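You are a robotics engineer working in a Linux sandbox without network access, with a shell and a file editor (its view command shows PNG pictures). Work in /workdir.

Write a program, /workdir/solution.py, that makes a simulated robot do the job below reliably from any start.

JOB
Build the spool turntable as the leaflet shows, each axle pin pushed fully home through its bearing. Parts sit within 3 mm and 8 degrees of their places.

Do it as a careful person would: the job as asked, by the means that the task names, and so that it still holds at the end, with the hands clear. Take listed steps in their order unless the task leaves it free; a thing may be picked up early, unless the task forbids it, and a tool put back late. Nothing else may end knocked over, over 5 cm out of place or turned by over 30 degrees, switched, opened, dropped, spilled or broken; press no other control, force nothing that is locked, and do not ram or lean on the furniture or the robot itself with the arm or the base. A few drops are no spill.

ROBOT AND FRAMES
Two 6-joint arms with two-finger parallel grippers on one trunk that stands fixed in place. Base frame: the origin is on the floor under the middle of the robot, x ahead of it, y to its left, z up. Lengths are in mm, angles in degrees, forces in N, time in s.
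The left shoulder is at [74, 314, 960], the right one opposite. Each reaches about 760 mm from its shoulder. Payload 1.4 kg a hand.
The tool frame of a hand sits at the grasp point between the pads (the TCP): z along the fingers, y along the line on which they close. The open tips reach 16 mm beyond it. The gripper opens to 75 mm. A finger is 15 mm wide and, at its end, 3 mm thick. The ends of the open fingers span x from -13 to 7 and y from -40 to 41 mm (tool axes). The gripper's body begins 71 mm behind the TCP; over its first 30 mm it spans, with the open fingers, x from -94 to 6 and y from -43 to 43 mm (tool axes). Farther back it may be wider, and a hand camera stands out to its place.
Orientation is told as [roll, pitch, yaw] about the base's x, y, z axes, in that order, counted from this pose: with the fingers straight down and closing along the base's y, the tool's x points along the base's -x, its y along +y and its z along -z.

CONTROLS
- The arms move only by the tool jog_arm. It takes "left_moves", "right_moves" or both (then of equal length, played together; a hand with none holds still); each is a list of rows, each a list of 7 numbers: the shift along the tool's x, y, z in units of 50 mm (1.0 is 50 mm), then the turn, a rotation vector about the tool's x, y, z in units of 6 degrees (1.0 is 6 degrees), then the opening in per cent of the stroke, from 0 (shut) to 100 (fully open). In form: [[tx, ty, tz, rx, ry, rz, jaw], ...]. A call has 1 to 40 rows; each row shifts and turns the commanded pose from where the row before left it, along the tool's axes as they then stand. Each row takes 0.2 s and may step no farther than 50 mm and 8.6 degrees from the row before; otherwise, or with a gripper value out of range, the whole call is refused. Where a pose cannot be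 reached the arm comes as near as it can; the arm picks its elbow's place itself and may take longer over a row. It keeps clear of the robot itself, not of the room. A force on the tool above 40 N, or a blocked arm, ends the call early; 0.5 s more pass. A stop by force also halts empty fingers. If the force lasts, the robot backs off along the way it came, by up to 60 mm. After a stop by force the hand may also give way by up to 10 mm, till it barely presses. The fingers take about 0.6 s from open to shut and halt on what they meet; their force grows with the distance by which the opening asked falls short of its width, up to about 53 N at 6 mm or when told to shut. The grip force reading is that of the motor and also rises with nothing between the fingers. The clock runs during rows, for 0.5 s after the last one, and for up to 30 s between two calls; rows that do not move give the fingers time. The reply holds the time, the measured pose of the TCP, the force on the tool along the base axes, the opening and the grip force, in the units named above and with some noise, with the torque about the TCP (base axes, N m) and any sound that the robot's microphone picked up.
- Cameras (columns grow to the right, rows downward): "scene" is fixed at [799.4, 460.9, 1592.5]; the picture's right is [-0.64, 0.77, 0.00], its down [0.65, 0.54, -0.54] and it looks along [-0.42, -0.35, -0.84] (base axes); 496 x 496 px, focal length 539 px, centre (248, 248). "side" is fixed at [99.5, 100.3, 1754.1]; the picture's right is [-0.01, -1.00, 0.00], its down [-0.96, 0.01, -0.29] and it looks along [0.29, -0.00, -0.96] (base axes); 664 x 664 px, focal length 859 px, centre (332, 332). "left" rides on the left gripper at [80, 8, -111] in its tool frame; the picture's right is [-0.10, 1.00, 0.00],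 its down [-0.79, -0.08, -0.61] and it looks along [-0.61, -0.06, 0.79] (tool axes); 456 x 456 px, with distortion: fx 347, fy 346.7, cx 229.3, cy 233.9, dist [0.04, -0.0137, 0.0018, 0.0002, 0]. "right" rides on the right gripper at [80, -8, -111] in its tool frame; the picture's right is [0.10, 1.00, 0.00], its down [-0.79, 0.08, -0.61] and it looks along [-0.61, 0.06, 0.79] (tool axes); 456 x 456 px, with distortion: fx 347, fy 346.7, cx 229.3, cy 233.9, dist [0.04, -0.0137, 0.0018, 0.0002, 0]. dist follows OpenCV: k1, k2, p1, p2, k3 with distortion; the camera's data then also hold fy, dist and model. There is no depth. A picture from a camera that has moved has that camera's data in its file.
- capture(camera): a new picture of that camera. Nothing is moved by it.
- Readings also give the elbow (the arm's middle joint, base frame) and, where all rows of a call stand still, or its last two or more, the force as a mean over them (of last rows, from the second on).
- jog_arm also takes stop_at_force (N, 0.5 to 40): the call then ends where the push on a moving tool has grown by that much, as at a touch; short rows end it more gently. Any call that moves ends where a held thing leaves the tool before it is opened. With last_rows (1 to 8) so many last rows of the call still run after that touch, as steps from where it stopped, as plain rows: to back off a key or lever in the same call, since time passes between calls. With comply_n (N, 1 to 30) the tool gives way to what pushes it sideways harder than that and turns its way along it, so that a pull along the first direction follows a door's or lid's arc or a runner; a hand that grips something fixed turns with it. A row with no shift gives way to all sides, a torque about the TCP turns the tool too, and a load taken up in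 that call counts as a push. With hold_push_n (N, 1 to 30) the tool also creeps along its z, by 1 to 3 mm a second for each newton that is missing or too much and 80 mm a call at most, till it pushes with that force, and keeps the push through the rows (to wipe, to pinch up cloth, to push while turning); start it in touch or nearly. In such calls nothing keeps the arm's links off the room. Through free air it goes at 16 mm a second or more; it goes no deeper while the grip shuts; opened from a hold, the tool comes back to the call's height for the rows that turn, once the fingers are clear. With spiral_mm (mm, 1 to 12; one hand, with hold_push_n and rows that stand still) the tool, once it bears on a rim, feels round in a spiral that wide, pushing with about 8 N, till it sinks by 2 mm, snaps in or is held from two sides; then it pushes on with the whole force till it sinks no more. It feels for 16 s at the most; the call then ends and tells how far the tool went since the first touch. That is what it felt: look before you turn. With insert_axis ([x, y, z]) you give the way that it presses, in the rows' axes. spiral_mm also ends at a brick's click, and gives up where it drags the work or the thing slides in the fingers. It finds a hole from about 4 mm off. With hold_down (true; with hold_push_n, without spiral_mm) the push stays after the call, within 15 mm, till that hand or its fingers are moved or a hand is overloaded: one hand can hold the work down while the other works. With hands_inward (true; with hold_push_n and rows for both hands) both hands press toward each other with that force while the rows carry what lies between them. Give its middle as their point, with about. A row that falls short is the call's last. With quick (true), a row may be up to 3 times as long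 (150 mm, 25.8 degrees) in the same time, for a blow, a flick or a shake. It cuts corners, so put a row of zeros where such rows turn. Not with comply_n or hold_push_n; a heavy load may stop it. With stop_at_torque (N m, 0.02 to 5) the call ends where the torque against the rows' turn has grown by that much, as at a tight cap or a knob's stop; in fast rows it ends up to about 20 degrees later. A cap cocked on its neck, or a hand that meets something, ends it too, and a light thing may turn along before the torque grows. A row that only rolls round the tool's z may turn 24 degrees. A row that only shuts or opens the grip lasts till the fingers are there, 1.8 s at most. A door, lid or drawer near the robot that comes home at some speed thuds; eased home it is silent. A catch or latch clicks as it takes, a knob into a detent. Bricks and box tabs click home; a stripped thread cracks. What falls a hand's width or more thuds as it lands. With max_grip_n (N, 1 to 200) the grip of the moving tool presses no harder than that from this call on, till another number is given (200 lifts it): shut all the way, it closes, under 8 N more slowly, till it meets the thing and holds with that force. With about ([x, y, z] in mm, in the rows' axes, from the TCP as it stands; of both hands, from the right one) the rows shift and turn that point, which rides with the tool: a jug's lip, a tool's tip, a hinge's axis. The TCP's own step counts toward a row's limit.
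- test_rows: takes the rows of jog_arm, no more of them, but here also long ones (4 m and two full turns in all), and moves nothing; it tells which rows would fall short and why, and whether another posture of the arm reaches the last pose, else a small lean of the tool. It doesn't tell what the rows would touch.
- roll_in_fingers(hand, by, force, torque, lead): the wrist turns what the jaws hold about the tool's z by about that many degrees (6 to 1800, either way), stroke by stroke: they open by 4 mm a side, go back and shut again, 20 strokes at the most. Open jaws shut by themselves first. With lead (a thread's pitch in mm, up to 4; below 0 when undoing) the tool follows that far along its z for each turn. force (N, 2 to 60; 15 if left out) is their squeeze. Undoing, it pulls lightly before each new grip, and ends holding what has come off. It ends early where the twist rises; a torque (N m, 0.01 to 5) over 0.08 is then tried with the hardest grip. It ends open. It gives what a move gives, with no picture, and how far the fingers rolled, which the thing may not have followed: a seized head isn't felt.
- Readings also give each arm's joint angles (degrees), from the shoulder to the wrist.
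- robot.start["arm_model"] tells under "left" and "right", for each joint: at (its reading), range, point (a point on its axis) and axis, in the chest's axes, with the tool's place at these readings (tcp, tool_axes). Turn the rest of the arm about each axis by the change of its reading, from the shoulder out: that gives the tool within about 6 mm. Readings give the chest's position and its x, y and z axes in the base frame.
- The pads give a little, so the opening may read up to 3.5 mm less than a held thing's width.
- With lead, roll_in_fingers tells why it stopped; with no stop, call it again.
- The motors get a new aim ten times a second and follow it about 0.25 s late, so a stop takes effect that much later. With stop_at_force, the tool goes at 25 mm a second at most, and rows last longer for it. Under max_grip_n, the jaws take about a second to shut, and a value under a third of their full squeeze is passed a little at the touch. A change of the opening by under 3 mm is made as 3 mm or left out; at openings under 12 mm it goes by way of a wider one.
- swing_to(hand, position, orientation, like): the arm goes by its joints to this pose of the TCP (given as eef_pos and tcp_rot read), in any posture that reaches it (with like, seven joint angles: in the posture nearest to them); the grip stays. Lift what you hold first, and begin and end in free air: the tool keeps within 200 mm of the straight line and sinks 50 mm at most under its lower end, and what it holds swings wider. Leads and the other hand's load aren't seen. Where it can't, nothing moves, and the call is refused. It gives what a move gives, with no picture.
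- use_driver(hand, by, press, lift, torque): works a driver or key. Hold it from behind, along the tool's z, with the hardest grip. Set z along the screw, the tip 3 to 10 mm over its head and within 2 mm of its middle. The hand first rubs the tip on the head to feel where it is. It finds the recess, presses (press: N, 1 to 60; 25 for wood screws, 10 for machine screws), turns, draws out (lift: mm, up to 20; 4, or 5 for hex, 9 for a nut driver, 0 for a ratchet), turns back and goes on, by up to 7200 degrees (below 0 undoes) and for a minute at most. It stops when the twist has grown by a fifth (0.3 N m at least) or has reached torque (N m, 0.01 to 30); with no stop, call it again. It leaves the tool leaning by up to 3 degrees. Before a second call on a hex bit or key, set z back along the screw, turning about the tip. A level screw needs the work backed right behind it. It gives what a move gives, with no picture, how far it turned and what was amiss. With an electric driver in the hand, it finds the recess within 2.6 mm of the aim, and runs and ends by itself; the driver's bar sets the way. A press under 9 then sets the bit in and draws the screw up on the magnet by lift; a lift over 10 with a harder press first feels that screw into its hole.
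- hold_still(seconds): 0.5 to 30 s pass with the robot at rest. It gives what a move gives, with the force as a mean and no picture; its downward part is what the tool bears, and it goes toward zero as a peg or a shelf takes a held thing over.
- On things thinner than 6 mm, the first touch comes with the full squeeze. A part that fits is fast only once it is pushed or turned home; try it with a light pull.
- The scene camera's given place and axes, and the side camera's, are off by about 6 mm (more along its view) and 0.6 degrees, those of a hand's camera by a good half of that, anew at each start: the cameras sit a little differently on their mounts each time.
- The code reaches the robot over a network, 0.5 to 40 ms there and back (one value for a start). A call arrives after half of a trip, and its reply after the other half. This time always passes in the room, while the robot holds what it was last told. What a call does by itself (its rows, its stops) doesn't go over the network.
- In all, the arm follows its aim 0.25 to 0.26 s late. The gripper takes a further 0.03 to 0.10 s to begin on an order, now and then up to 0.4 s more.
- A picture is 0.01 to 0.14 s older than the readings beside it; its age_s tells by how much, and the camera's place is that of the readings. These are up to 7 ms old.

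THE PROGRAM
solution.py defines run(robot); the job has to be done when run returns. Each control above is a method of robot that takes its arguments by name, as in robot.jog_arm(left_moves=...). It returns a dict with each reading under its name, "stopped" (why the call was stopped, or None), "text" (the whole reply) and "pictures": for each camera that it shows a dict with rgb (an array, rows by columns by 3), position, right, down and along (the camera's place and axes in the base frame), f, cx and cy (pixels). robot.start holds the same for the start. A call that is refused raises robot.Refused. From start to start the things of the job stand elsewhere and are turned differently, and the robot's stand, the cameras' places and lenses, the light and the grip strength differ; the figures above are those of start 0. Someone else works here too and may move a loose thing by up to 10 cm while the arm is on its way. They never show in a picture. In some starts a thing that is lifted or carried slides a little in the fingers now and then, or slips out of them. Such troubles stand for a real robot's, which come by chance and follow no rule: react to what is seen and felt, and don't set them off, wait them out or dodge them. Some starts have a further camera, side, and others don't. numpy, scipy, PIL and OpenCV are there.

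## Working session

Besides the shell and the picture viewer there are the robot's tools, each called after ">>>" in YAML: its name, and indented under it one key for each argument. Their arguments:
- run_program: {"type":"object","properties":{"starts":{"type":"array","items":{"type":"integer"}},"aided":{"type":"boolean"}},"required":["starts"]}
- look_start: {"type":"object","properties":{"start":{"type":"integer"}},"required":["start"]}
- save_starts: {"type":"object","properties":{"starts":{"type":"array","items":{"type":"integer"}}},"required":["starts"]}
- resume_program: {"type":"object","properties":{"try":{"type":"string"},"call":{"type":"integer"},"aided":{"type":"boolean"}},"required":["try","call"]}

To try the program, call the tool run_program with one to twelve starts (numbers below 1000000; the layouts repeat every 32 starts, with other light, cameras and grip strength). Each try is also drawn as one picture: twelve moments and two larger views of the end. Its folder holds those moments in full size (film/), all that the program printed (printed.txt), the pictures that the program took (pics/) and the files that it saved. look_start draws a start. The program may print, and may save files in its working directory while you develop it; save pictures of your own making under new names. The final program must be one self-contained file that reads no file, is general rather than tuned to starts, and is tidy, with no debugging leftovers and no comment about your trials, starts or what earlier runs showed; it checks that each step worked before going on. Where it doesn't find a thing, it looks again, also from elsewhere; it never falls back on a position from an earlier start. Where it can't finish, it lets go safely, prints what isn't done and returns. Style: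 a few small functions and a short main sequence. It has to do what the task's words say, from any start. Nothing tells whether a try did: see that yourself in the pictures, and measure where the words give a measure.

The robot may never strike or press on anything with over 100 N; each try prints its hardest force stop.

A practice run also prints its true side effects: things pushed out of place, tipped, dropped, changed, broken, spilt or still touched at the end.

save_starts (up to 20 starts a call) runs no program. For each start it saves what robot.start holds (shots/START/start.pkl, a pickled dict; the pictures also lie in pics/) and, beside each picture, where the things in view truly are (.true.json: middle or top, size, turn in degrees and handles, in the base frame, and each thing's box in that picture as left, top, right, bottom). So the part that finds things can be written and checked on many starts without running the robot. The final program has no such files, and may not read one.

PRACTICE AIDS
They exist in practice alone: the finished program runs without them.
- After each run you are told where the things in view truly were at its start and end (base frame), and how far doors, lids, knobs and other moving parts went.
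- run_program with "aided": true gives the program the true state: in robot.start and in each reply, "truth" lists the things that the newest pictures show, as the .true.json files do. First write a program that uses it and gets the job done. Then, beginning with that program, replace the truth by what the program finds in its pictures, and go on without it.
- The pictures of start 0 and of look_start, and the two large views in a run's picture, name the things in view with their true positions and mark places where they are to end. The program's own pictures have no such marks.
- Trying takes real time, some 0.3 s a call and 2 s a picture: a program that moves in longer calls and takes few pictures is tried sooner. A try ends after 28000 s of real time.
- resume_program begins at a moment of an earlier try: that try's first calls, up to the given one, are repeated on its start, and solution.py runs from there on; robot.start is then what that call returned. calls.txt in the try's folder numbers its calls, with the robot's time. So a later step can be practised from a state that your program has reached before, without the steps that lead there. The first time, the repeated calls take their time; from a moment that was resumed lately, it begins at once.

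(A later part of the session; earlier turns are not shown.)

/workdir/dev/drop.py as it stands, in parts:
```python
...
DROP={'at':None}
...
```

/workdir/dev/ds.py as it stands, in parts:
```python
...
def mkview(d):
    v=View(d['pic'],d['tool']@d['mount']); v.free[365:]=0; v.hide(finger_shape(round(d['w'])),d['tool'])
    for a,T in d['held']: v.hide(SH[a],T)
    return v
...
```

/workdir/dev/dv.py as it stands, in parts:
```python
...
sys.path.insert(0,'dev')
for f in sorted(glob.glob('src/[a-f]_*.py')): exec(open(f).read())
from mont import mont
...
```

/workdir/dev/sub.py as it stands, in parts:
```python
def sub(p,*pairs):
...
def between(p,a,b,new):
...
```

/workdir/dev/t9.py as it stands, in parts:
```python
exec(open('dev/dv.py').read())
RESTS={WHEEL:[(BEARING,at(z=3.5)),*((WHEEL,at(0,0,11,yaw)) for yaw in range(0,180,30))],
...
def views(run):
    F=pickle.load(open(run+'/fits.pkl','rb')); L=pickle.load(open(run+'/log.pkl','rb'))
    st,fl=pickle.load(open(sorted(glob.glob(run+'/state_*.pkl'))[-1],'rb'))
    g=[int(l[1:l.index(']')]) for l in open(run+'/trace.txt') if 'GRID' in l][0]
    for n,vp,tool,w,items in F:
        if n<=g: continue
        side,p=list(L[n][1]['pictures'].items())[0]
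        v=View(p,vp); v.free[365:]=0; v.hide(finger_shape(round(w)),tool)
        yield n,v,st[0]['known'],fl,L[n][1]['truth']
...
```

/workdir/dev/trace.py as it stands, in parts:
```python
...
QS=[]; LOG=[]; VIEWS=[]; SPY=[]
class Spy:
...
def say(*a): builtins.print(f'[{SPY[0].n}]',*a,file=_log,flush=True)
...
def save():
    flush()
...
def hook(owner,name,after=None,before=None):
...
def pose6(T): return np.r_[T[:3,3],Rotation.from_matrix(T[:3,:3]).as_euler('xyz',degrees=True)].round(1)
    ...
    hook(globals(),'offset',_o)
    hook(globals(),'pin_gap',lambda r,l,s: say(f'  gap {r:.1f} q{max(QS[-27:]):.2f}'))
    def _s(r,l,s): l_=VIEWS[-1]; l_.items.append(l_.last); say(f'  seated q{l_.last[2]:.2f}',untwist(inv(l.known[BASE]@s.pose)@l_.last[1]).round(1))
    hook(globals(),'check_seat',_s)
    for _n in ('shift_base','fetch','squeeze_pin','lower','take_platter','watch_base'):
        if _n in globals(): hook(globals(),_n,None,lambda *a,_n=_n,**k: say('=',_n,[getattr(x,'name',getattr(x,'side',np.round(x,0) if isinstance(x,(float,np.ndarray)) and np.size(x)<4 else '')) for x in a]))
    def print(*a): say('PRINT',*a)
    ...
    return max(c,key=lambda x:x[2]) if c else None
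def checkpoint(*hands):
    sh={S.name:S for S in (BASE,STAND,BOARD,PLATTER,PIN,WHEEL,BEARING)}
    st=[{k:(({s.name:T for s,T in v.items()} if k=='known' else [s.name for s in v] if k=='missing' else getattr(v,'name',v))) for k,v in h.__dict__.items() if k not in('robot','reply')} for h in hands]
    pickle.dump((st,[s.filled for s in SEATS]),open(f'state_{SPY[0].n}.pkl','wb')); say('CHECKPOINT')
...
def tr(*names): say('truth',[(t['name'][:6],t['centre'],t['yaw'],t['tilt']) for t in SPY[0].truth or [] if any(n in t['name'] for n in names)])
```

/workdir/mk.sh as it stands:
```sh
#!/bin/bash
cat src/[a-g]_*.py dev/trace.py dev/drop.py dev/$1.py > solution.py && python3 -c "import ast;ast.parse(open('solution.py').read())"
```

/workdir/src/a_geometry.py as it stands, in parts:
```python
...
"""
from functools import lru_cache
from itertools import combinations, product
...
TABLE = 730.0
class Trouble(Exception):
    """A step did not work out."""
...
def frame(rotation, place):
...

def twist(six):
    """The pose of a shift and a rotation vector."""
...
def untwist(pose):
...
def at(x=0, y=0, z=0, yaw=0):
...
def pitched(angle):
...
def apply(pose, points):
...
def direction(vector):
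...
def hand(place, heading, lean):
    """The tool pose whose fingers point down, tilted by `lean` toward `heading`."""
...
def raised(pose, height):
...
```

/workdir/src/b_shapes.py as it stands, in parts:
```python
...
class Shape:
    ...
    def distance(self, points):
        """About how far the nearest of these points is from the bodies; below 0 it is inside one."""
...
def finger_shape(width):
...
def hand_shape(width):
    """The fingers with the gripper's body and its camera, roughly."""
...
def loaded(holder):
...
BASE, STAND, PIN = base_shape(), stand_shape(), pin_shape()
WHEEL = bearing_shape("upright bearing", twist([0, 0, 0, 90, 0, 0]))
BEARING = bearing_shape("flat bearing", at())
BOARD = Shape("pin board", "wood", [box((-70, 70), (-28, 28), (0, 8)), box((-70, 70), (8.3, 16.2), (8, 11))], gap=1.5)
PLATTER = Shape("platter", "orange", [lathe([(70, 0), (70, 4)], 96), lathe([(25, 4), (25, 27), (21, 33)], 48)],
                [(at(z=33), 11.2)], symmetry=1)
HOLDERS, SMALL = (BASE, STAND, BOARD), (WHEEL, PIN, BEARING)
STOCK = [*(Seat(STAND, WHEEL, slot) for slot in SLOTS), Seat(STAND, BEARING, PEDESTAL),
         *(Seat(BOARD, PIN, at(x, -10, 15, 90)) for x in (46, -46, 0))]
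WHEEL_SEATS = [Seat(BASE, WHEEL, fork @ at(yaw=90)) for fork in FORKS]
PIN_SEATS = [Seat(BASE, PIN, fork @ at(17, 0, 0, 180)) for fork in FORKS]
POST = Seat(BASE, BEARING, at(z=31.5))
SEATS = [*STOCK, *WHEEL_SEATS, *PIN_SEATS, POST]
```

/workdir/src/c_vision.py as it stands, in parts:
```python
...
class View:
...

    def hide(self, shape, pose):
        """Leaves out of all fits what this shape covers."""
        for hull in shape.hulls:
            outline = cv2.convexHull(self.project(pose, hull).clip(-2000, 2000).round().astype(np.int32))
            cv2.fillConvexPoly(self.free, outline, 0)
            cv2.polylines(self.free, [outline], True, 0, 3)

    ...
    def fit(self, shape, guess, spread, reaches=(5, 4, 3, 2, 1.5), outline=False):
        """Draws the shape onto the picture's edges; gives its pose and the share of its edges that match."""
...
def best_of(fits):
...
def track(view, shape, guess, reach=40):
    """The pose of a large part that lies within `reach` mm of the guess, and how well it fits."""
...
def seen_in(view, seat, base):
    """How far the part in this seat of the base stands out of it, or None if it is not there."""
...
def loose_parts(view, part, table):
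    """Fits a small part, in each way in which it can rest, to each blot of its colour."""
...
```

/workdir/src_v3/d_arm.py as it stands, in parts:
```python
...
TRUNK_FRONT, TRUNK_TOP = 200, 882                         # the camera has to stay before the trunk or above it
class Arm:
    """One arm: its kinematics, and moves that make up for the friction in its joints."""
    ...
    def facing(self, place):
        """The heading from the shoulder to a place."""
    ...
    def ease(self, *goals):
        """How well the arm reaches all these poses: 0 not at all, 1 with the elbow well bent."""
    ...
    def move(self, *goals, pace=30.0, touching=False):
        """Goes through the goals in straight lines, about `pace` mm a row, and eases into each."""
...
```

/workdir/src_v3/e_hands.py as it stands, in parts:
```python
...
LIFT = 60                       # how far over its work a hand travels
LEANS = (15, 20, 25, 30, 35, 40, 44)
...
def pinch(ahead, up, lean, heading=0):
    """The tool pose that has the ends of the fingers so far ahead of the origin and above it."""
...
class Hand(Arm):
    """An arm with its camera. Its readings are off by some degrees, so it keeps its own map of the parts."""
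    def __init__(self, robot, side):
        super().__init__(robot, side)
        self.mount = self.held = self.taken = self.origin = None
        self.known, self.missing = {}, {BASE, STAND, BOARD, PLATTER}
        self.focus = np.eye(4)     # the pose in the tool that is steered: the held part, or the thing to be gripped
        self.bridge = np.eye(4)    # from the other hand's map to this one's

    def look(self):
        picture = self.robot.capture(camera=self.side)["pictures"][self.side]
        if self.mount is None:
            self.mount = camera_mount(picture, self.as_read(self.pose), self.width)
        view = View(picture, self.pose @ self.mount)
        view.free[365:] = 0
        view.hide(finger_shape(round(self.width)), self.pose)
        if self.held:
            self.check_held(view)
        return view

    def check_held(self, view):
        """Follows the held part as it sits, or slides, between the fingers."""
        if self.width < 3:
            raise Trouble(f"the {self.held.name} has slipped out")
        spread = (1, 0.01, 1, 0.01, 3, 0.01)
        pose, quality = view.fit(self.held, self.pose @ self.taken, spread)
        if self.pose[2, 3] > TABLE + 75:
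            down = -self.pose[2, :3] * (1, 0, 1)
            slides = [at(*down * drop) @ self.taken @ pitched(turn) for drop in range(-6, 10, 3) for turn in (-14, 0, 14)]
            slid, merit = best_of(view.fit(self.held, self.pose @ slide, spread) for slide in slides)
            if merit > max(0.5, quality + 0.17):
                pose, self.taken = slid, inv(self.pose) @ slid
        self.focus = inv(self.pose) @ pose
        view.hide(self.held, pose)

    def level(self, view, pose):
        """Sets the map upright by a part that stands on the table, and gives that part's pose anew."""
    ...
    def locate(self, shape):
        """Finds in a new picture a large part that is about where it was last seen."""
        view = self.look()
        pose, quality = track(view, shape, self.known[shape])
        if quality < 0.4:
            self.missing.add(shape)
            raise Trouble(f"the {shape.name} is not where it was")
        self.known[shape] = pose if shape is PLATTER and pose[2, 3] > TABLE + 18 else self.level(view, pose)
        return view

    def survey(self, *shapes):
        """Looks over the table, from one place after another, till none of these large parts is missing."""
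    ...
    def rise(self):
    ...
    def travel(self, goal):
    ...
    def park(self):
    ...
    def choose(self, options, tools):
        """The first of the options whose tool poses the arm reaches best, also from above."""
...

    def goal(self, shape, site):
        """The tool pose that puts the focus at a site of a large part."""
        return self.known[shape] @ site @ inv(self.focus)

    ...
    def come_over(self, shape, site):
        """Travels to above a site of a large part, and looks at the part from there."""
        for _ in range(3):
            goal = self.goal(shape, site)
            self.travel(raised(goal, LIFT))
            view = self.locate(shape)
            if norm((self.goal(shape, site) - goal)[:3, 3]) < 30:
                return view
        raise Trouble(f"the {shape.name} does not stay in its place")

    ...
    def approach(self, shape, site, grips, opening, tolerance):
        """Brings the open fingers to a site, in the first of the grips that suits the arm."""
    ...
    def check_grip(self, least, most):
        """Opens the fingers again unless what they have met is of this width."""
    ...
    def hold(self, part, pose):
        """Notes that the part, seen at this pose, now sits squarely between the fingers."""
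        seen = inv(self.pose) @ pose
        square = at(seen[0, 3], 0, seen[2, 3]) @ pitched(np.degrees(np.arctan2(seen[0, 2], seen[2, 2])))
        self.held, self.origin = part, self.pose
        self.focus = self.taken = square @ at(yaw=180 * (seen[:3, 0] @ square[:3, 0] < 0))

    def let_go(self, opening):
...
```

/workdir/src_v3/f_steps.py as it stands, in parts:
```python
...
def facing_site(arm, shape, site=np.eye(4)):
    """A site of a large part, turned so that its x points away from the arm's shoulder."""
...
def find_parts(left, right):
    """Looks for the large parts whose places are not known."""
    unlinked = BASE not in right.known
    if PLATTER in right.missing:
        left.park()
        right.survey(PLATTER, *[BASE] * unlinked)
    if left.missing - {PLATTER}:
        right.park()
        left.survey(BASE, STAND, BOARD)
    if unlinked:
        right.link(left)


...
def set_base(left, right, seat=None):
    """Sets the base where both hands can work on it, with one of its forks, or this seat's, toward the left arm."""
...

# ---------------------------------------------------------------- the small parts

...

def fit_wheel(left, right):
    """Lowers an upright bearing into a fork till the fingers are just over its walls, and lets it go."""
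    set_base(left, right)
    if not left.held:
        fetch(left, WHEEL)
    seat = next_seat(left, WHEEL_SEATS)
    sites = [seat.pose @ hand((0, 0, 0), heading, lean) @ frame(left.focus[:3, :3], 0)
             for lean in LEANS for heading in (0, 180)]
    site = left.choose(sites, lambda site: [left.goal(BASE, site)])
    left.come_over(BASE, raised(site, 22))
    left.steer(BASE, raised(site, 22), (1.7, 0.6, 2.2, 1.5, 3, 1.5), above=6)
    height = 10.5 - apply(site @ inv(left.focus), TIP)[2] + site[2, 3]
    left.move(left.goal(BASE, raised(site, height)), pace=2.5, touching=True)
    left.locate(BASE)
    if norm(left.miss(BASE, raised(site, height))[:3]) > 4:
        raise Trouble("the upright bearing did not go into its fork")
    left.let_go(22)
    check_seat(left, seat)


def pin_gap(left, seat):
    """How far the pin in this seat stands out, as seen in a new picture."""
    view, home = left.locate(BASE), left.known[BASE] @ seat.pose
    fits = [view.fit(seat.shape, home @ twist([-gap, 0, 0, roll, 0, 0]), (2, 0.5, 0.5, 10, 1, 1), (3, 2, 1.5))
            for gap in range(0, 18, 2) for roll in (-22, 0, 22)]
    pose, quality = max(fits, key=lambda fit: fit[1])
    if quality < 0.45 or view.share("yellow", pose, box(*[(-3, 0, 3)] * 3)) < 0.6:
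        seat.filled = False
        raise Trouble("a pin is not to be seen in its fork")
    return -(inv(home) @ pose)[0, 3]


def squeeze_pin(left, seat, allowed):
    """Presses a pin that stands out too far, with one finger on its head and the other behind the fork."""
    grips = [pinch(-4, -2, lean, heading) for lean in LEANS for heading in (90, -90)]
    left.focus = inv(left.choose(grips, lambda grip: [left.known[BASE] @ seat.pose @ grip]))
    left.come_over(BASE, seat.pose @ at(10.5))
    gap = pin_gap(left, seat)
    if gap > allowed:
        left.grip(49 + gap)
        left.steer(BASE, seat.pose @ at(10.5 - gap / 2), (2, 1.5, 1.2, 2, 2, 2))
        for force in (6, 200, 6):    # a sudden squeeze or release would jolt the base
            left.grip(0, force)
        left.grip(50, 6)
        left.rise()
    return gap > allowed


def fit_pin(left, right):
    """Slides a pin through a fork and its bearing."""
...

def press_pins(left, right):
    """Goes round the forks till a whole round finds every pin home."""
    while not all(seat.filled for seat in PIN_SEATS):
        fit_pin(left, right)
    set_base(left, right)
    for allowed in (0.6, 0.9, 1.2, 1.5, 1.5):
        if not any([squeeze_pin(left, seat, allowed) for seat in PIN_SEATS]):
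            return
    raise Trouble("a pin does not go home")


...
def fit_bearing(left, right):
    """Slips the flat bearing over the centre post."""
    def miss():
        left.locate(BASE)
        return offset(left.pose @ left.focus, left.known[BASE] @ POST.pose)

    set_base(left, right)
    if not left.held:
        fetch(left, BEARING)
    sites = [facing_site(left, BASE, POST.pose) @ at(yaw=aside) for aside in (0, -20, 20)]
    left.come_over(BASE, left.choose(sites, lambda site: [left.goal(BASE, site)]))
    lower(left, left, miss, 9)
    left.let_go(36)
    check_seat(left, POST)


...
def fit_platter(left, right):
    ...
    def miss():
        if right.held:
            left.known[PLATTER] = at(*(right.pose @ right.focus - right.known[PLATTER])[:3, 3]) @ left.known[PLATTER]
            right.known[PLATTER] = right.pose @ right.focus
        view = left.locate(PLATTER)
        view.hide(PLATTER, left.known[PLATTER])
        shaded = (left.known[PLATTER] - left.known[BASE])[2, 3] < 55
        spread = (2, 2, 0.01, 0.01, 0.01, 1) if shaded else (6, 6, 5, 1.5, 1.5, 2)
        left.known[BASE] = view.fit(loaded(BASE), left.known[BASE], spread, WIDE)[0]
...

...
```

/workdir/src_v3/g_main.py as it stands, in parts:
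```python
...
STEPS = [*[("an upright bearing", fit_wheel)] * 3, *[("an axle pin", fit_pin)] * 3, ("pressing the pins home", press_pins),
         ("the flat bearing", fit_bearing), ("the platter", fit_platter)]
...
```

View /tmp/m.png

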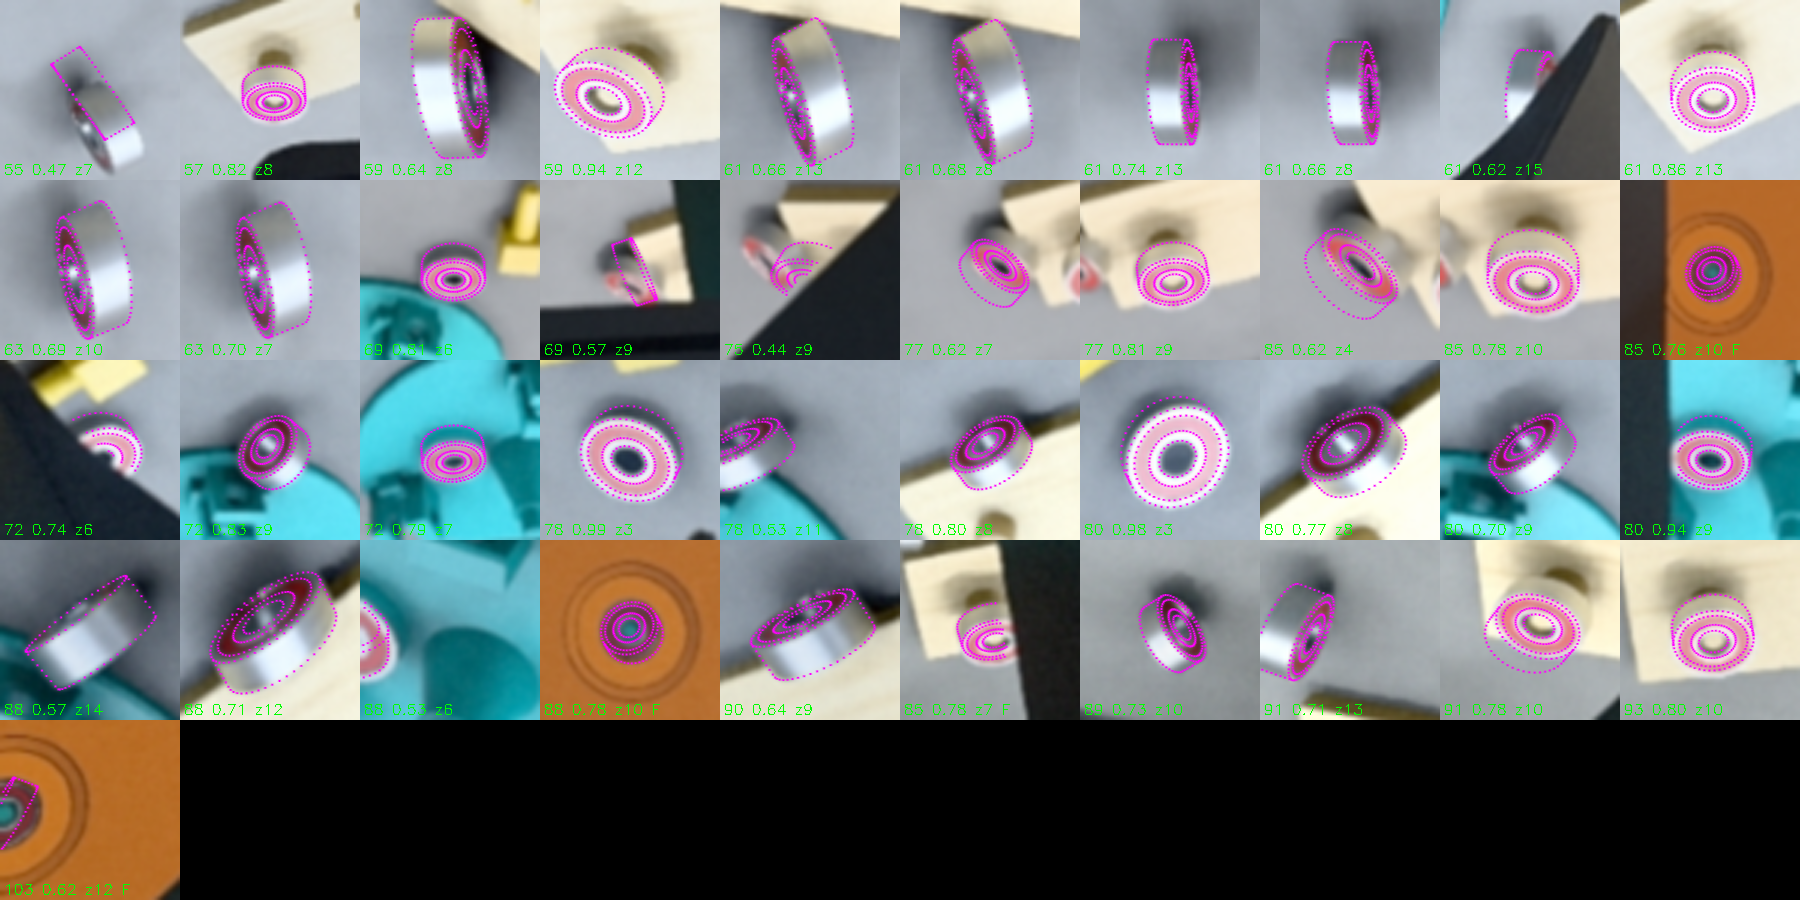

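```bash
cd /workdir; cat > /tmp/b.py <<'E'
exec(open('dev/sub.py').read())
sub('src/a_geometry.py',('from functools import lru_cache','from contextlib import suppress\nfrom functools import lru_cache'))
sub('src/c_vision.py',
('''    def hide(self, shape, pose):
        """Leaves out of all fits what this shape covers."""
        for hull in shape.hulls:''','''    def hide(self, hulls, pose):
        """Leaves out of all fits what these bodies cover."""
        for hull in hulls:'''))
sub('src/e_hands.py',
('view.hide(finger_shape(round(self.width)), self.pose)','view.hide(finger_shape(round(self.width)).hulls, self.pose)'),
('view.hide(self.held, pose)','view.hide(self.held.hulls, pose)'),
('self.known, self.missing = {}, {BASE, STAND, BOARD, PLATTER}','self.known, self.missing = {}, {*HOLDERS, PLATTER}'),
('''        """Finds in a new picture a large part that is about where it was last seen."""
        view = self.look()
        pose, quality = track(view, shape, self.known[shape])
''','''        """Finds in a new picture a part that is about where it was last seen."""
        view = self.look()
        pose, quality = (follow if shape in SMALL else track)(view, shape, self.known[shape])
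'''),
('''        self.known[shape] = pose if shape is PLATTER and pose[2, 3] > TABLE + 18 else self.level(view, pose)
''','''        standing = shape in HOLDERS or (shape is PLATTER and pose[2, 3] < TABLE + 18 and pose[2, 2] > 0.99)
        self.known[shape] = self.level(view, pose) if standing else pose
'''),
('''    def goal(self, shape, site):
        """The tool pose that puts the focus at a site of a large part."""''','''    def room(self, tool, width):
        """How far the hand, in this pose and with this opening, stays from the large parts and their loads."""
        body, gaps = hand_shape(round(width)), []
        for shape in (*HOLDERS, PLATTER):
            pose, load = inv(tool) @ self.known[shape], loaded(shape)
            gaps += [body.distance(apply(pose, load.points)), load.distance(apply(inv(pose), body.points))]
        return min(gaps)

    def goal(self, shape, site):
        """The tool pose that puts the focus at a site of a part."""'''),
('Travels to above a site of a large part, and','Travels to above a site of a part, and'),
('''        square = at(seen[0, 3], 0, seen[2, 3]) @ pitched(np.degrees(np.arctan2(seen[0, 2], seen[2, 2])))
        self.held, self.origin = part, self.pose
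        self.focus = self.taken = square @ at(yaw=180 * (seen[:3, 0] @ square[:3, 0] < 0))
''','''        across = seen[:3, abs(seen[1, :3]).argmax()]
        square = twist([0, 0, 0, *np.degrees(np.cross(across, (0, np.sign(across[1]), 0)))])
        self.held, self.origin = part, self.pose
        self.focus = self.taken = frame((square @ seen)[:3, :3], seen[:3, 3] * (1, 0, 1))
'''))
sub('src/f_steps.py',
('''    if left.missing - {PLATTER}:
        right.park()
        left.survey(BASE, STAND, BOARD)''','''    if left.missing & {*HOLDERS}:
        right.park()
        left.survey(*HOLDERS)'''),
('view.hide(PLATTER, left.known[PLATTER])','view.hide(PLATTER.hulls, left.known[PLATTER])'))
between('src/f_steps.py','# ---------------------------------------------------------------- the small parts','def fit_wheel','''# ---------------------------------------------------------------- small parts that have fallen

def landmarks(left):
    """Places on the table at the two ends of each large part."""
    return [apply(left.known[shape], (x, 0, 0)) for shape in (*HOLDERS, PLATTER) for x in (-60, 60)]


def face(left, place, aside=0):
    """Sets the camera where it has a near view of a place."""
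    tools = [hand(place, left.facing(place) + aside, lean) @ at(z=-115) for lean in (30, 20, 40, 10, 0)]
    left.travel(left.choose(tools, lambda tool: [tool]))


def stray_near(left, part, place, aside):
    """The pose, merit and shape of what looks most like a loose part of this kind, in a view of a place."""
    face(left, place, aside)
    view = left.look()
    for shape in HOLDERS:
        if norm(left.known[shape][:3, 3] - place) < 200:
            pose, quality = track(view, shape, left.known[shape])
            if quality > 0.55:
                left.known[shape] = left.level(view, pose)
    for shape in HOLDERS:
        view.hide(loaded(shape).hulls[1:], left.known[shape])
    rear, table = np.max(landmarks(left), axis=0)[0] + 80, np.median(landmarks(left), axis=0)[2]
    return best_of(fit for fit in loose_parts(view, part, table) if fit[0][0, 3] < rear)


def find_stray(left, part, start):
    """Looks over the table, from a start outward, till a fallen part is seen well; gives the shape of its rest."""
    places = sorted([start, *landmarks(left)], key=lambda place: norm(place - start))
    for aside, place in product((0, -50, 50), places):
        with suppress(Trouble):
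            glimpse, merit, *_ = stray_near(left, part, place, aside)
        for turn in (0, -50, 50) * (merit > 0.58):
            with suppress(Trouble):
                pose, merit, *shape = stray_near(left, part, glimpse[:3, 3], turn)
                if merit > 0.72 and norm((pose - glimpse)[:3, 3]) < 50:
                    left.known[shape[0]] = pose
                    return shape[0]
    raise Trouble(f"the {part.name} that fell is not to be seen")


def lay_down(left, part):
    """Sets the held part down on free table, as nearly as may be the way round in which it is wanted."""
    def fitness(tool):
        pose = tool @ left.focus
        if part is PIN:
            return pose[0, 0]
        flat = abs((pose @ left.held.rings[0][0])[2, 2])
        return 2 - flat if part is WHEEL and flat < 0.22 else flat

    def resting(spot, aside, lean):
        tool = hand(spot, left.facing(spot) + aside, lean) @ at(*-left.focus[:3, 3])
        return raised(tool, spot[2] - apply(tool @ left.focus, left.held.points)[:, 2].min())

    def space(spot):
        return min(loaded(shape).distance(apply(inv(left.known[shape]), [spot])) for shape in (*HOLDERS, PLATTER))

    spots = [a + share * (b - a) for a, b in combinations(landmarks(left), 2) for share in (0.3, 0.5, 0.7)]
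    spots = sorted((spot for spot in spots if spot[0] > TRUNK_FRONT + 150 and space(spot) > 25), key=space)[::-1]
    tools = [resting(*choice) for choice in product(spots[:30], (0, -55, 55, -110, 110), (-36, -10, 15, 30))]
    tools.sort(key=lambda tool: -round(fitness(tool), 1))
    tool = next((tool for tool in tools if left.ease(tool, raised(tool, LIFT)) > 0.85
                 and left.room(raised(tool, 2), left.width + 8) > 6), left.origin)
    try:
        left.travel(raised(tool, LIFT))
        left.move(raised(tool, 10), pace=10)
        left.move(raised(tool, -2), pace=3, touching=True)
    finally:
        left.let_go(left.width + 9)


def recover(left, part):
    """Picks up a part that has fallen. One that lies the wrong way round is first laid down anew."""
    start = np.r_[left.pose[:2, 3], TABLE]
    left.grip(75)
    face(left, left.known[BASE][:3, 3])
    view = left.locate(BASE)
    for seat in SEATS:
        if seat.holder is BASE and seat.part is part and not seat.filled:
            seat.filled = seen_in(view, seat, left.known[BASE]) is not None
            if seat.filled:
                raise Trouble(f"the {part.name} was in its seat after all")

    shape = find_stray(left, part, start)
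    pose = left.known[shape]
    upright = inv(pose) @ at(*pose[:3, 3], direction(pose[:3, 1]) - 90)
    headings = {BEARING: range(0, 360, 20), WHEEL: (90, -90, 0, 180), PIN: (0, 180)}[shape]
    proper = GRIPS[part] * (shape is part and pose[2, 2] > 0.9)
    if part is BEARING:
        proper = [at(0, 0, 5, heading) @ grip for grip in proper for heading in headings]
    makeshift = [upright @ pinch(-2, 0.8, lean, heading) for lean in (44, 30, 15, 0) for heading in headings]
    for margin, (index, grip) in product((3, 0, -4), enumerate(proper + makeshift)):
        tool, width = pose @ grip, np.ptp(apply(inv(grip), shape.hulls[0])[:, 1])
        if left.ease(tool, raised(tool, LIFT)) > 0.8 and left.room(raised(tool, 4), width + 10) > margin:
            break
    left.approach(shape, at(), [grip], width + 10, (2, 1.5, 1.2, 3, 3, 3))
    left.grip(0)
    left.check_grip(width - 4, width + 1.5)
    left.hold(shape, left.known[shape])
    left.rise()
    if index >= len(proper):
        lay_down(left, part)
        raise Trouble(f"the {part.name} lay the wrong way round")


# ---------------------------------------------------------------- the small parts

WIDTHS = {WHEEL: 7, PIN: 14, BEARING: 22}
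GRIPS = {WHEEL: [pinch(-4, 2, lean, heading) for lean in LEANS for heading in (0, 180)],
         PIN: [pinch(np.clip(lean / 4.5 - 8.7, -9, -2), -0.5, lean) for lean in (30, 35, 39, *range(25, -20, -5))],
         BEARING: [pinch(-2, -4.5, lean) for lean in LEANS]}


def fetch(left, part):
    """Takes a part of this kind: one that is missing from all seats, or else the next from its holder."""
    stock = [seat for seat in STOCK if seat.part is part]
    if sum(seat.filled for seat in SEATS if seat.part is part) < len(stock):
        return recover(left, part)
    seat = next(seat for seat in stock if seat.filled)
    site, width = facing_site(left, STAND, seat.pose) if part is BEARING else seat.pose, WIDTHS[part]
    left.approach(seat.holder, site, GRIPS[part], width + 18, (1.5, 1.5, 1.5, 1.5, 2.5, 2))
    seat.filled = left.grip(0) > 3
    left.check_grip(width - 4, width + 1.5)
    left.hold(part, left.known[seat.holder] @ site)
    seat.filled = False
    left.rise()


def check_seat(left, seat):
    """Looks whether the part is in its seat, and gives how far it stands out."""
    seat.filled = True
    gap = seen_in(left.locate(BASE), seat, left.known[BASE])
    seat.filled = gap is not None
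    if not seat.filled:
        raise Trouble(f"the {seat.part.name} is not in its seat")
    return gap


''')
between('src/f_steps.py','def pin_gap','def squeeze_pin','')
sub('src/f_steps.py',
('gap = pin_gap(left, seat)','gap = check_seat(left, seat)'),
('''    left.let_go(22)
''','''    left.let_go(22)
    left.rise()
'''),
('''    left.let_go(36)
''','''    left.let_go(36)
    left.rise()
'''),
('''    while not all(seat.filled for seat in PIN_SEATS):
        fit_pin(left, right)
    set_base(left, right)
    for allowed''','''    set_base(left, right)
    for allowed'''),
('''            return
    raise Trouble("a pin does not go home")''','''            PRESSED.filled = True
            return
    raise Trouble("a pin does not go home")'''))
E
python3 /tmp/b.py; cat src/g_main.py
```

```text
# ---------------------------------------------------------------- the job

STEPS = [*[("an upright bearing", fit_wheel)] * 3, *[("an axle pin", fit_pin)] * 3, ("pressing the pins home", press_pins),
         ("the flat bearing", fit_bearing), ("the platter", fit_platter)]


def attempt(step, left, right):
    """Does a step, and begins it anew with a fresh look where it goes wrong."""
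    for _ in range(8):
        try:
            for arm in (left, right):
                if arm.width < 3:
                    arm.held = None
                arm.rise()
            find_parts(left, right)
            step(left, right)
            return True
        except Trouble as trouble:
            print(f"Trying again: {trouble}.")
    return False


def run(robot):
    left, right = Hand(robot, "left"), Hand(robot, "right")
    for done, (_, step) in enumerate(STEPS):
        if not attempt(step, left, right):
            print("Not done:", ", ".join(name for name, _ in STEPS[done:]))
            break
    left.retire()
    right.retire()
```

```bash
cd /workdir; cat > /tmp/b.py <<'E'
exec(open('dev/sub.py').read())
between('src/f_steps.py','def stray_near','def lay_down','''def strays(left, part, place, aside, least):
    """The pose, merit and shape of all that looks like a loose part of this kind near a place, the best first."""
    try:
        face(left, place, aside)
    except Trouble:
        return []
    view = left.look()
    for shape in HOLDERS:
        if norm(left.known[shape][:3, 3] - place) < 200:
            pose, quality = track(view, shape, left.known[shape])
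            if quality > 0.55:
                left.known[shape] = left.level(view, pose)
    for shape in HOLDERS:
        view.hide(loaded(shape).hulls[1:], left.known[shape])
    leaflet, table = np.max(landmarks(left), axis=0)[0] + 80, np.median(landmarks(left), axis=0)[2]
    fits = [fit for fit in loose_parts(view, part, table) if fit[1] > least and fit[0][0, 3] < leaflet]
    return sorted(fits, key=lambda fit: -fit[1])


def find_stray(left, part, start):
    """Looks over the table, from a start outward, till a fallen part is seen well; gives the shape of its rest."""
    places = sorted([start, *landmarks(left)], key=lambda place: norm(place - start))
    for aside, place in product((0, -50, 50), places):
        for (glimpse, *_), turn in product(strays(left, part, place, aside, 0.58)[:2], (0, -50, 50)):
            for pose, _, shape in strays(left, part, glimpse[:3, 3], turn, 0.72):
                if norm((pose - glimpse)[:3, 3]) < 45:
                    left.known[shape] = pose
                    return shape
    raise Trouble(f"the {part.name} that fell is not to be seen")


''')
between('src/f_steps.py','def recover','# ---------------------------------------------------------------- the small parts','''def recount(left, part):
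    """Makes sure that a part that is missing has not dropped into its seat."""
    face(left, left.known[BASE][:3, 3])
    view = left.locate(BASE)
    for seat in SEATS:
        if seat.holder is BASE and seat.part is part and not seat.filled:
            seat.filled = seen_in(view, seat, left.known[BASE]) is not None
            if seat.filled:
                raise Trouble(f"the {part.name} was in its seat after all")


def stray_grip(left, part, shape):
    """A grip for which a fallen part leaves room, its width, and whether the part can be fitted from it."""
    pose = left.known[shape]
    upright = inv(pose) @ at(*pose[:3, 3], direction(pose[:3, 1]) - 90)
    headings = {BEARING: range(0, 360, 20), WHEEL: (90, -90, 0, 180), PIN: (0, 180)}[shape]
    proper = GRIPS[part] if shape is part and pose[2, 2] > 0.9 else []
    if part is BEARING:
        proper = [at(0, 0, 5, heading) @ grip for grip in proper for heading in headings]
    makeshift = [upright @ pinch(-2, 0.8, lean, heading) for lean in (44, 30, 15, 0) for heading in headings]
    for margin, (index, grip) in product((2, 0, -4), enumerate(proper + makeshift)):
        tool, width = pose @ grip, np.ptp(apply(inv(grip), shape.hulls[0])[:, 1])
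        if left.ease(tool, raised(tool, LIFT)) > 0.8 and left.room(raised(tool, 4), width + 10) > margin:
            return grip, width, index < len(proper)
    raise Trouble(f"the {part.name} that fell cannot be reached")


def recover(left, part):
    """Picks up a part that has fallen. One that lies the wrong way round is first laid down anew."""
    start = np.r_[left.pose[:2, 3], TABLE]
    left.grip(75)
    recount(left, part)
    shape = find_stray(left, part, start)
    grip, width, proper = stray_grip(left, part, shape)
    left.approach(shape, at(), [grip], width + 10, (2, 1.5, 1.2, 3, 3, 3))
    left.grip(0)
    left.check_grip(width - 4, width + 1.5)
    left.hold(shape, left.known[shape])
    left.rise()
    if not proper:
        lay_down(left, part)
        raise Trouble(f"the {part.name} lay the wrong way round")


''')
sub('src/f_steps.py',
('''            PRESSED.filled = True
''',''),
('''def press_pins(left, right):
    """Goes round the forks till a whole round finds every pin home."""
''','''def fit_pins(left, right):
    """Slides the pins in, then goes round the forks pressing them till a whole round finds every pin home."""
    while not all(seat.filled for seat in PIN_SEATS):
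        fit_pin(left, right)
'''),
('''def squeeze_pin''','''def fit_wheels(left, right):
    while not all(seat.filled for seat in WHEEL_SEATS):
        fit_wheel(left, right)


def squeeze_pin'''),
('''    set_base(left, right)
    if not left.held:
        fetch(left, BEARING)
''','''    if POST.filled:
        return
    set_base(left, right)
    if not left.held:
        fetch(left, BEARING)
'''))
between('src/g_main.py','STEPS =','def run','''STEPS = {"the upright bearings": fit_wheels, "the axle pins": fit_pins,
         "the flat bearing": fit_bearing, "the platter": fit_platter}


def attempt(step, left, right):
    """Does a step, and takes it up again with a fresh look where it goes wrong."""
    for _ in range(12):
        try:
            for arm in (left, right):
                if arm.held and arm.grip(0) < 3:
                    arm.held = None
                arm.rise()
            find_parts(left, right)
            step(left, right)
            return True
        except Trouble as trouble:
            print(f"Trying again: {trouble}.")
    return False


''')
sub('src/g_main.py',('for done, (_, step) in enumerate(STEPS):','for done, step in enumerate(STEPS.values()):'),
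('", ".join(name for name, _ in STEPS[done:])','", ".join(list(STEPS)[done:])'))
sub('dev/trace.py',
("    hook(globals(),'pin_gap',lambda r,l,s: say(f'  gap {r:.1f} q{max(QS[-27:]):.2f}'))\n",""),
("""    def _s(r,l,s): l_=VIEWS[-1]; l_.items.append(l_.last); say(f'  seated q{l_.last[2]:.2f}',untwist(inv(l.known[BASE]@s.pose)@l_.last[1]).round(1))
    hook(globals(),'check_seat',_s)
""","""    def _s(r,v,s,b):
        if s.part is not PIN: v.items.append(v.last)
        say(f'  seen_in {s.part.name} {r if r is None else round(r,1)} q{max(QS[-27 if s.part is PIN else -1:]):.2f}')
    hook(globals(),'seen_in',_s)
    def _fo(r,v,shape,guess):
        if sys._getframe(2).f_code.co_name=='locate': v.items.append((shape,*r)); say(f'  follow {shape.name} m{r[1]:.2f}',pose6(r[0]),'moved',untwist(inv(guess)@r[0]).round(1))
    hook(globals(),'follow',_fo)
    def _st(r,l,part,place,aside,least):
        say('  strays',place.round(),aside,[(s.name[:4],round(m,2),*pose6(p)[[0,1,2,5]].round().tolist()) for p,m,s in r])
        VIEWS[-1].items+=[(s,p,m) for p,m,s in r]
    hook(globals(),'strays',_st)
    hook(globals(),'find_stray',lambda r,*a: tr('axle' if r is PIN else 'skate'))
    hook(globals(),'stray_grip',lambda r,l,p,s: say('  stray_grip lean',round(np.degrees(np.arccos(-(l.known[s]@r[0])[2,2]))),'head',round(direction((l.known[s]@r[0])[:3,1])-90),'w',round(r[1]),r[2],'room',round(l.room(raised(l.known[s]@r[0],4),r[1]+10),1)))
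    hook(globals(),'lay_down',lambda r,l,p: say('  laid',pose6(l.pose@l.focus),'tool',pose6(l.pose@pitched(180))))
"""),
("('shift_base','fetch',","('shift_base','fetch','recover','lay_down',"),
("def checkpoint","def checkpoint"))
sub('dev/dv.py',("glob.glob('src/[a-f]_*.py')","glob.glob('src/[a-f]_*.py')"))
E
python3 /tmp/b.py; sed -i 's/v.hide(finger_shape(round(w)),tool)/v.hide(finger_shape(round(w)).hulls,tool)/' dev/t9.py; sed -i "s/v.hide(finger_shape(round(d\['w'\])),d\['tool'\])/v.hide(finger_shape(round(d['w'])).hulls,d['tool'])/; s/v.hide(SH\[a\],T)/v.hide(SH[a].hulls,T)/" dev/ds.py
cat > dev/m4.py <<'E'
# full pipeline with injected drops: PLAN = {part: which fetches (0-based) get dropped}
PLAN={WHEEL:[1],PIN:[1],BEARING:[0]}
_run=run
hook(globals(),'attempt',None,lambda step,l,r: (checkpoint(l,r),say('==',step.__name__,round(l.reply['clock']))))
COUNT={}
def _fe(r,l,part):
    k=COUNT[part]=COUNT.get(part,-1)+1
    if k in PLAN.get(part,()): DROP['at']=RNG.uniform(.1,1)
hook(globals(),'fetch',_fe)
def run(robot):
    global RNG
    robot=Spy(robot); RNG=np.random.default_rng(int(abs(robot.start['left_wrist_force'][0]*10+robot.start['left_eef_pos'][0]*10)))
    try:
        _run(robot)
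        robot.capture(camera='scene'); say('END',LOG[-2][1]['clock'])
    except Exception:
        import traceback; say('CRASH',traceback.format_exc()); raise
    finally: save()
E
./mk.sh m4; python3 - <<'E'
exec(open('dev/dv.py').read())
import time
class R: pass
run='runs/023_start3230'
L=pickle.load(open(run+'/log.pkl','rb')); r=R(); r.start=L[0][1]
sts,fl=pickle.load(open(sorted(glob.glob(run+'/state_*.pkl'))[-1],'rb')); st=sts[0]
sh={S.name:S for S in (BASE,STAND,BOARD,PLATTER,PIN,WHEEL,BEARING)}
h=Hand(r,'left'); h.tilt=st['tilt']; h.known={sh[k]:T for k,T in st['known'].items()}; h.known[PLATTER]=at(500,-200,730)
for s,f in zip(SEATS,fl): s.filled=f
for part,shape,P in ((WHEEL,BEARING,at(426,182,733.5)),(WHEEL,BEARING,h.known[BASE]@at(-25,5,8.5)),(WHEEL,WHEEL,at(450,125,741,10)),(PIN,PIN,at(420,160,737,170)),(PIN,PIN,at(420,160,737,20)@pitched(-90)),(BEARING,WHEEL,at(450,125,741,10))):
    h.known[shape]=P; t=time.time()
    g,w,p=stray_grip(h,part,shape); T=P@g
    print(part.name,shape.name,'lean',np.degrees(np.arccos(-T[2,2])).round(),'head',round(direction(T[:3,1])-90),w,p,h.room(raised(T,4),w+10),round(time.time()-t,1))
    if not p:
        h.held=shape; h.focus=inv(g); h.origin=T; Arm.reply=dict(Arm.reply,left_gripper_width=w)
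        h.travel=lambda g:None; out=[]; h.move=lambda g,**k: out.append(g); h.let_go=lambda w:None
        t=time.time(); lay_down(h,part); T=out[-1]; F=T@h.focus
        print('    laid',F[:3,3].round(),'x',F[:3,0],'z',F[:3,2],'fingers',T[:3,2],'room',h.room(T,w+8),round(time.time()-t,1))
E
```

```text
upright bearing flat bearing lean 44.0 head 0 21.800000000000004 False 15.500010505344562 0.1
    laid [418. -65. 741.] x [-0.16 -0.07 -0.98] z [-0.9  -0.41  0.17] fingers [ 0.54  0.24 -0.81] room 37.558526659782636 0.2
upright bearing flat bearing lean 44.0 head 35 21.77938037525881 False 3.606633541796384 0.0
    laid [418. -65. 741.] x [-0.29  0.24 -0.93] z [-0.9  -0.41  0.17] fingers [ 0.54  0.24 -0.81] room 37.5750297044681 0.2
upright bearing upright bearing lean 15.0 head 10 6.800000000000002 True 19.11904335313116 0.0
pin pin lean 44.0 head -10 13.500000000000007 False 18.859422621151566 0.1
    laid [390. -33. 740.] x [0.79 0.37 0.48] z [-0.44 -0.2   0.87] fingers [-0.24 -0.11 -0.97] room 43.08651793552917 0.2
pin pin lean 44.0 head 20 13.500000000000004 False 12.859960167262535 0.0
    laid [369.  33. 742.] x [0.78 0.2  0.59] z [-0.57 -0.14  0.81] fingers [-0.17 -0.04 -0.98] room 21.218051322237827 0.3
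flat bearing upright bearing lean 44.0 head -80 21.8 False 16.43878070084419 0.0
    laid [418. -65. 735.] x [ 0.41 -0.91 -0.  ] z [-0.9  -0.41  0.17] fingers [ 0.54  0.24 -0.81] room 37.00980463646506 0.2
```

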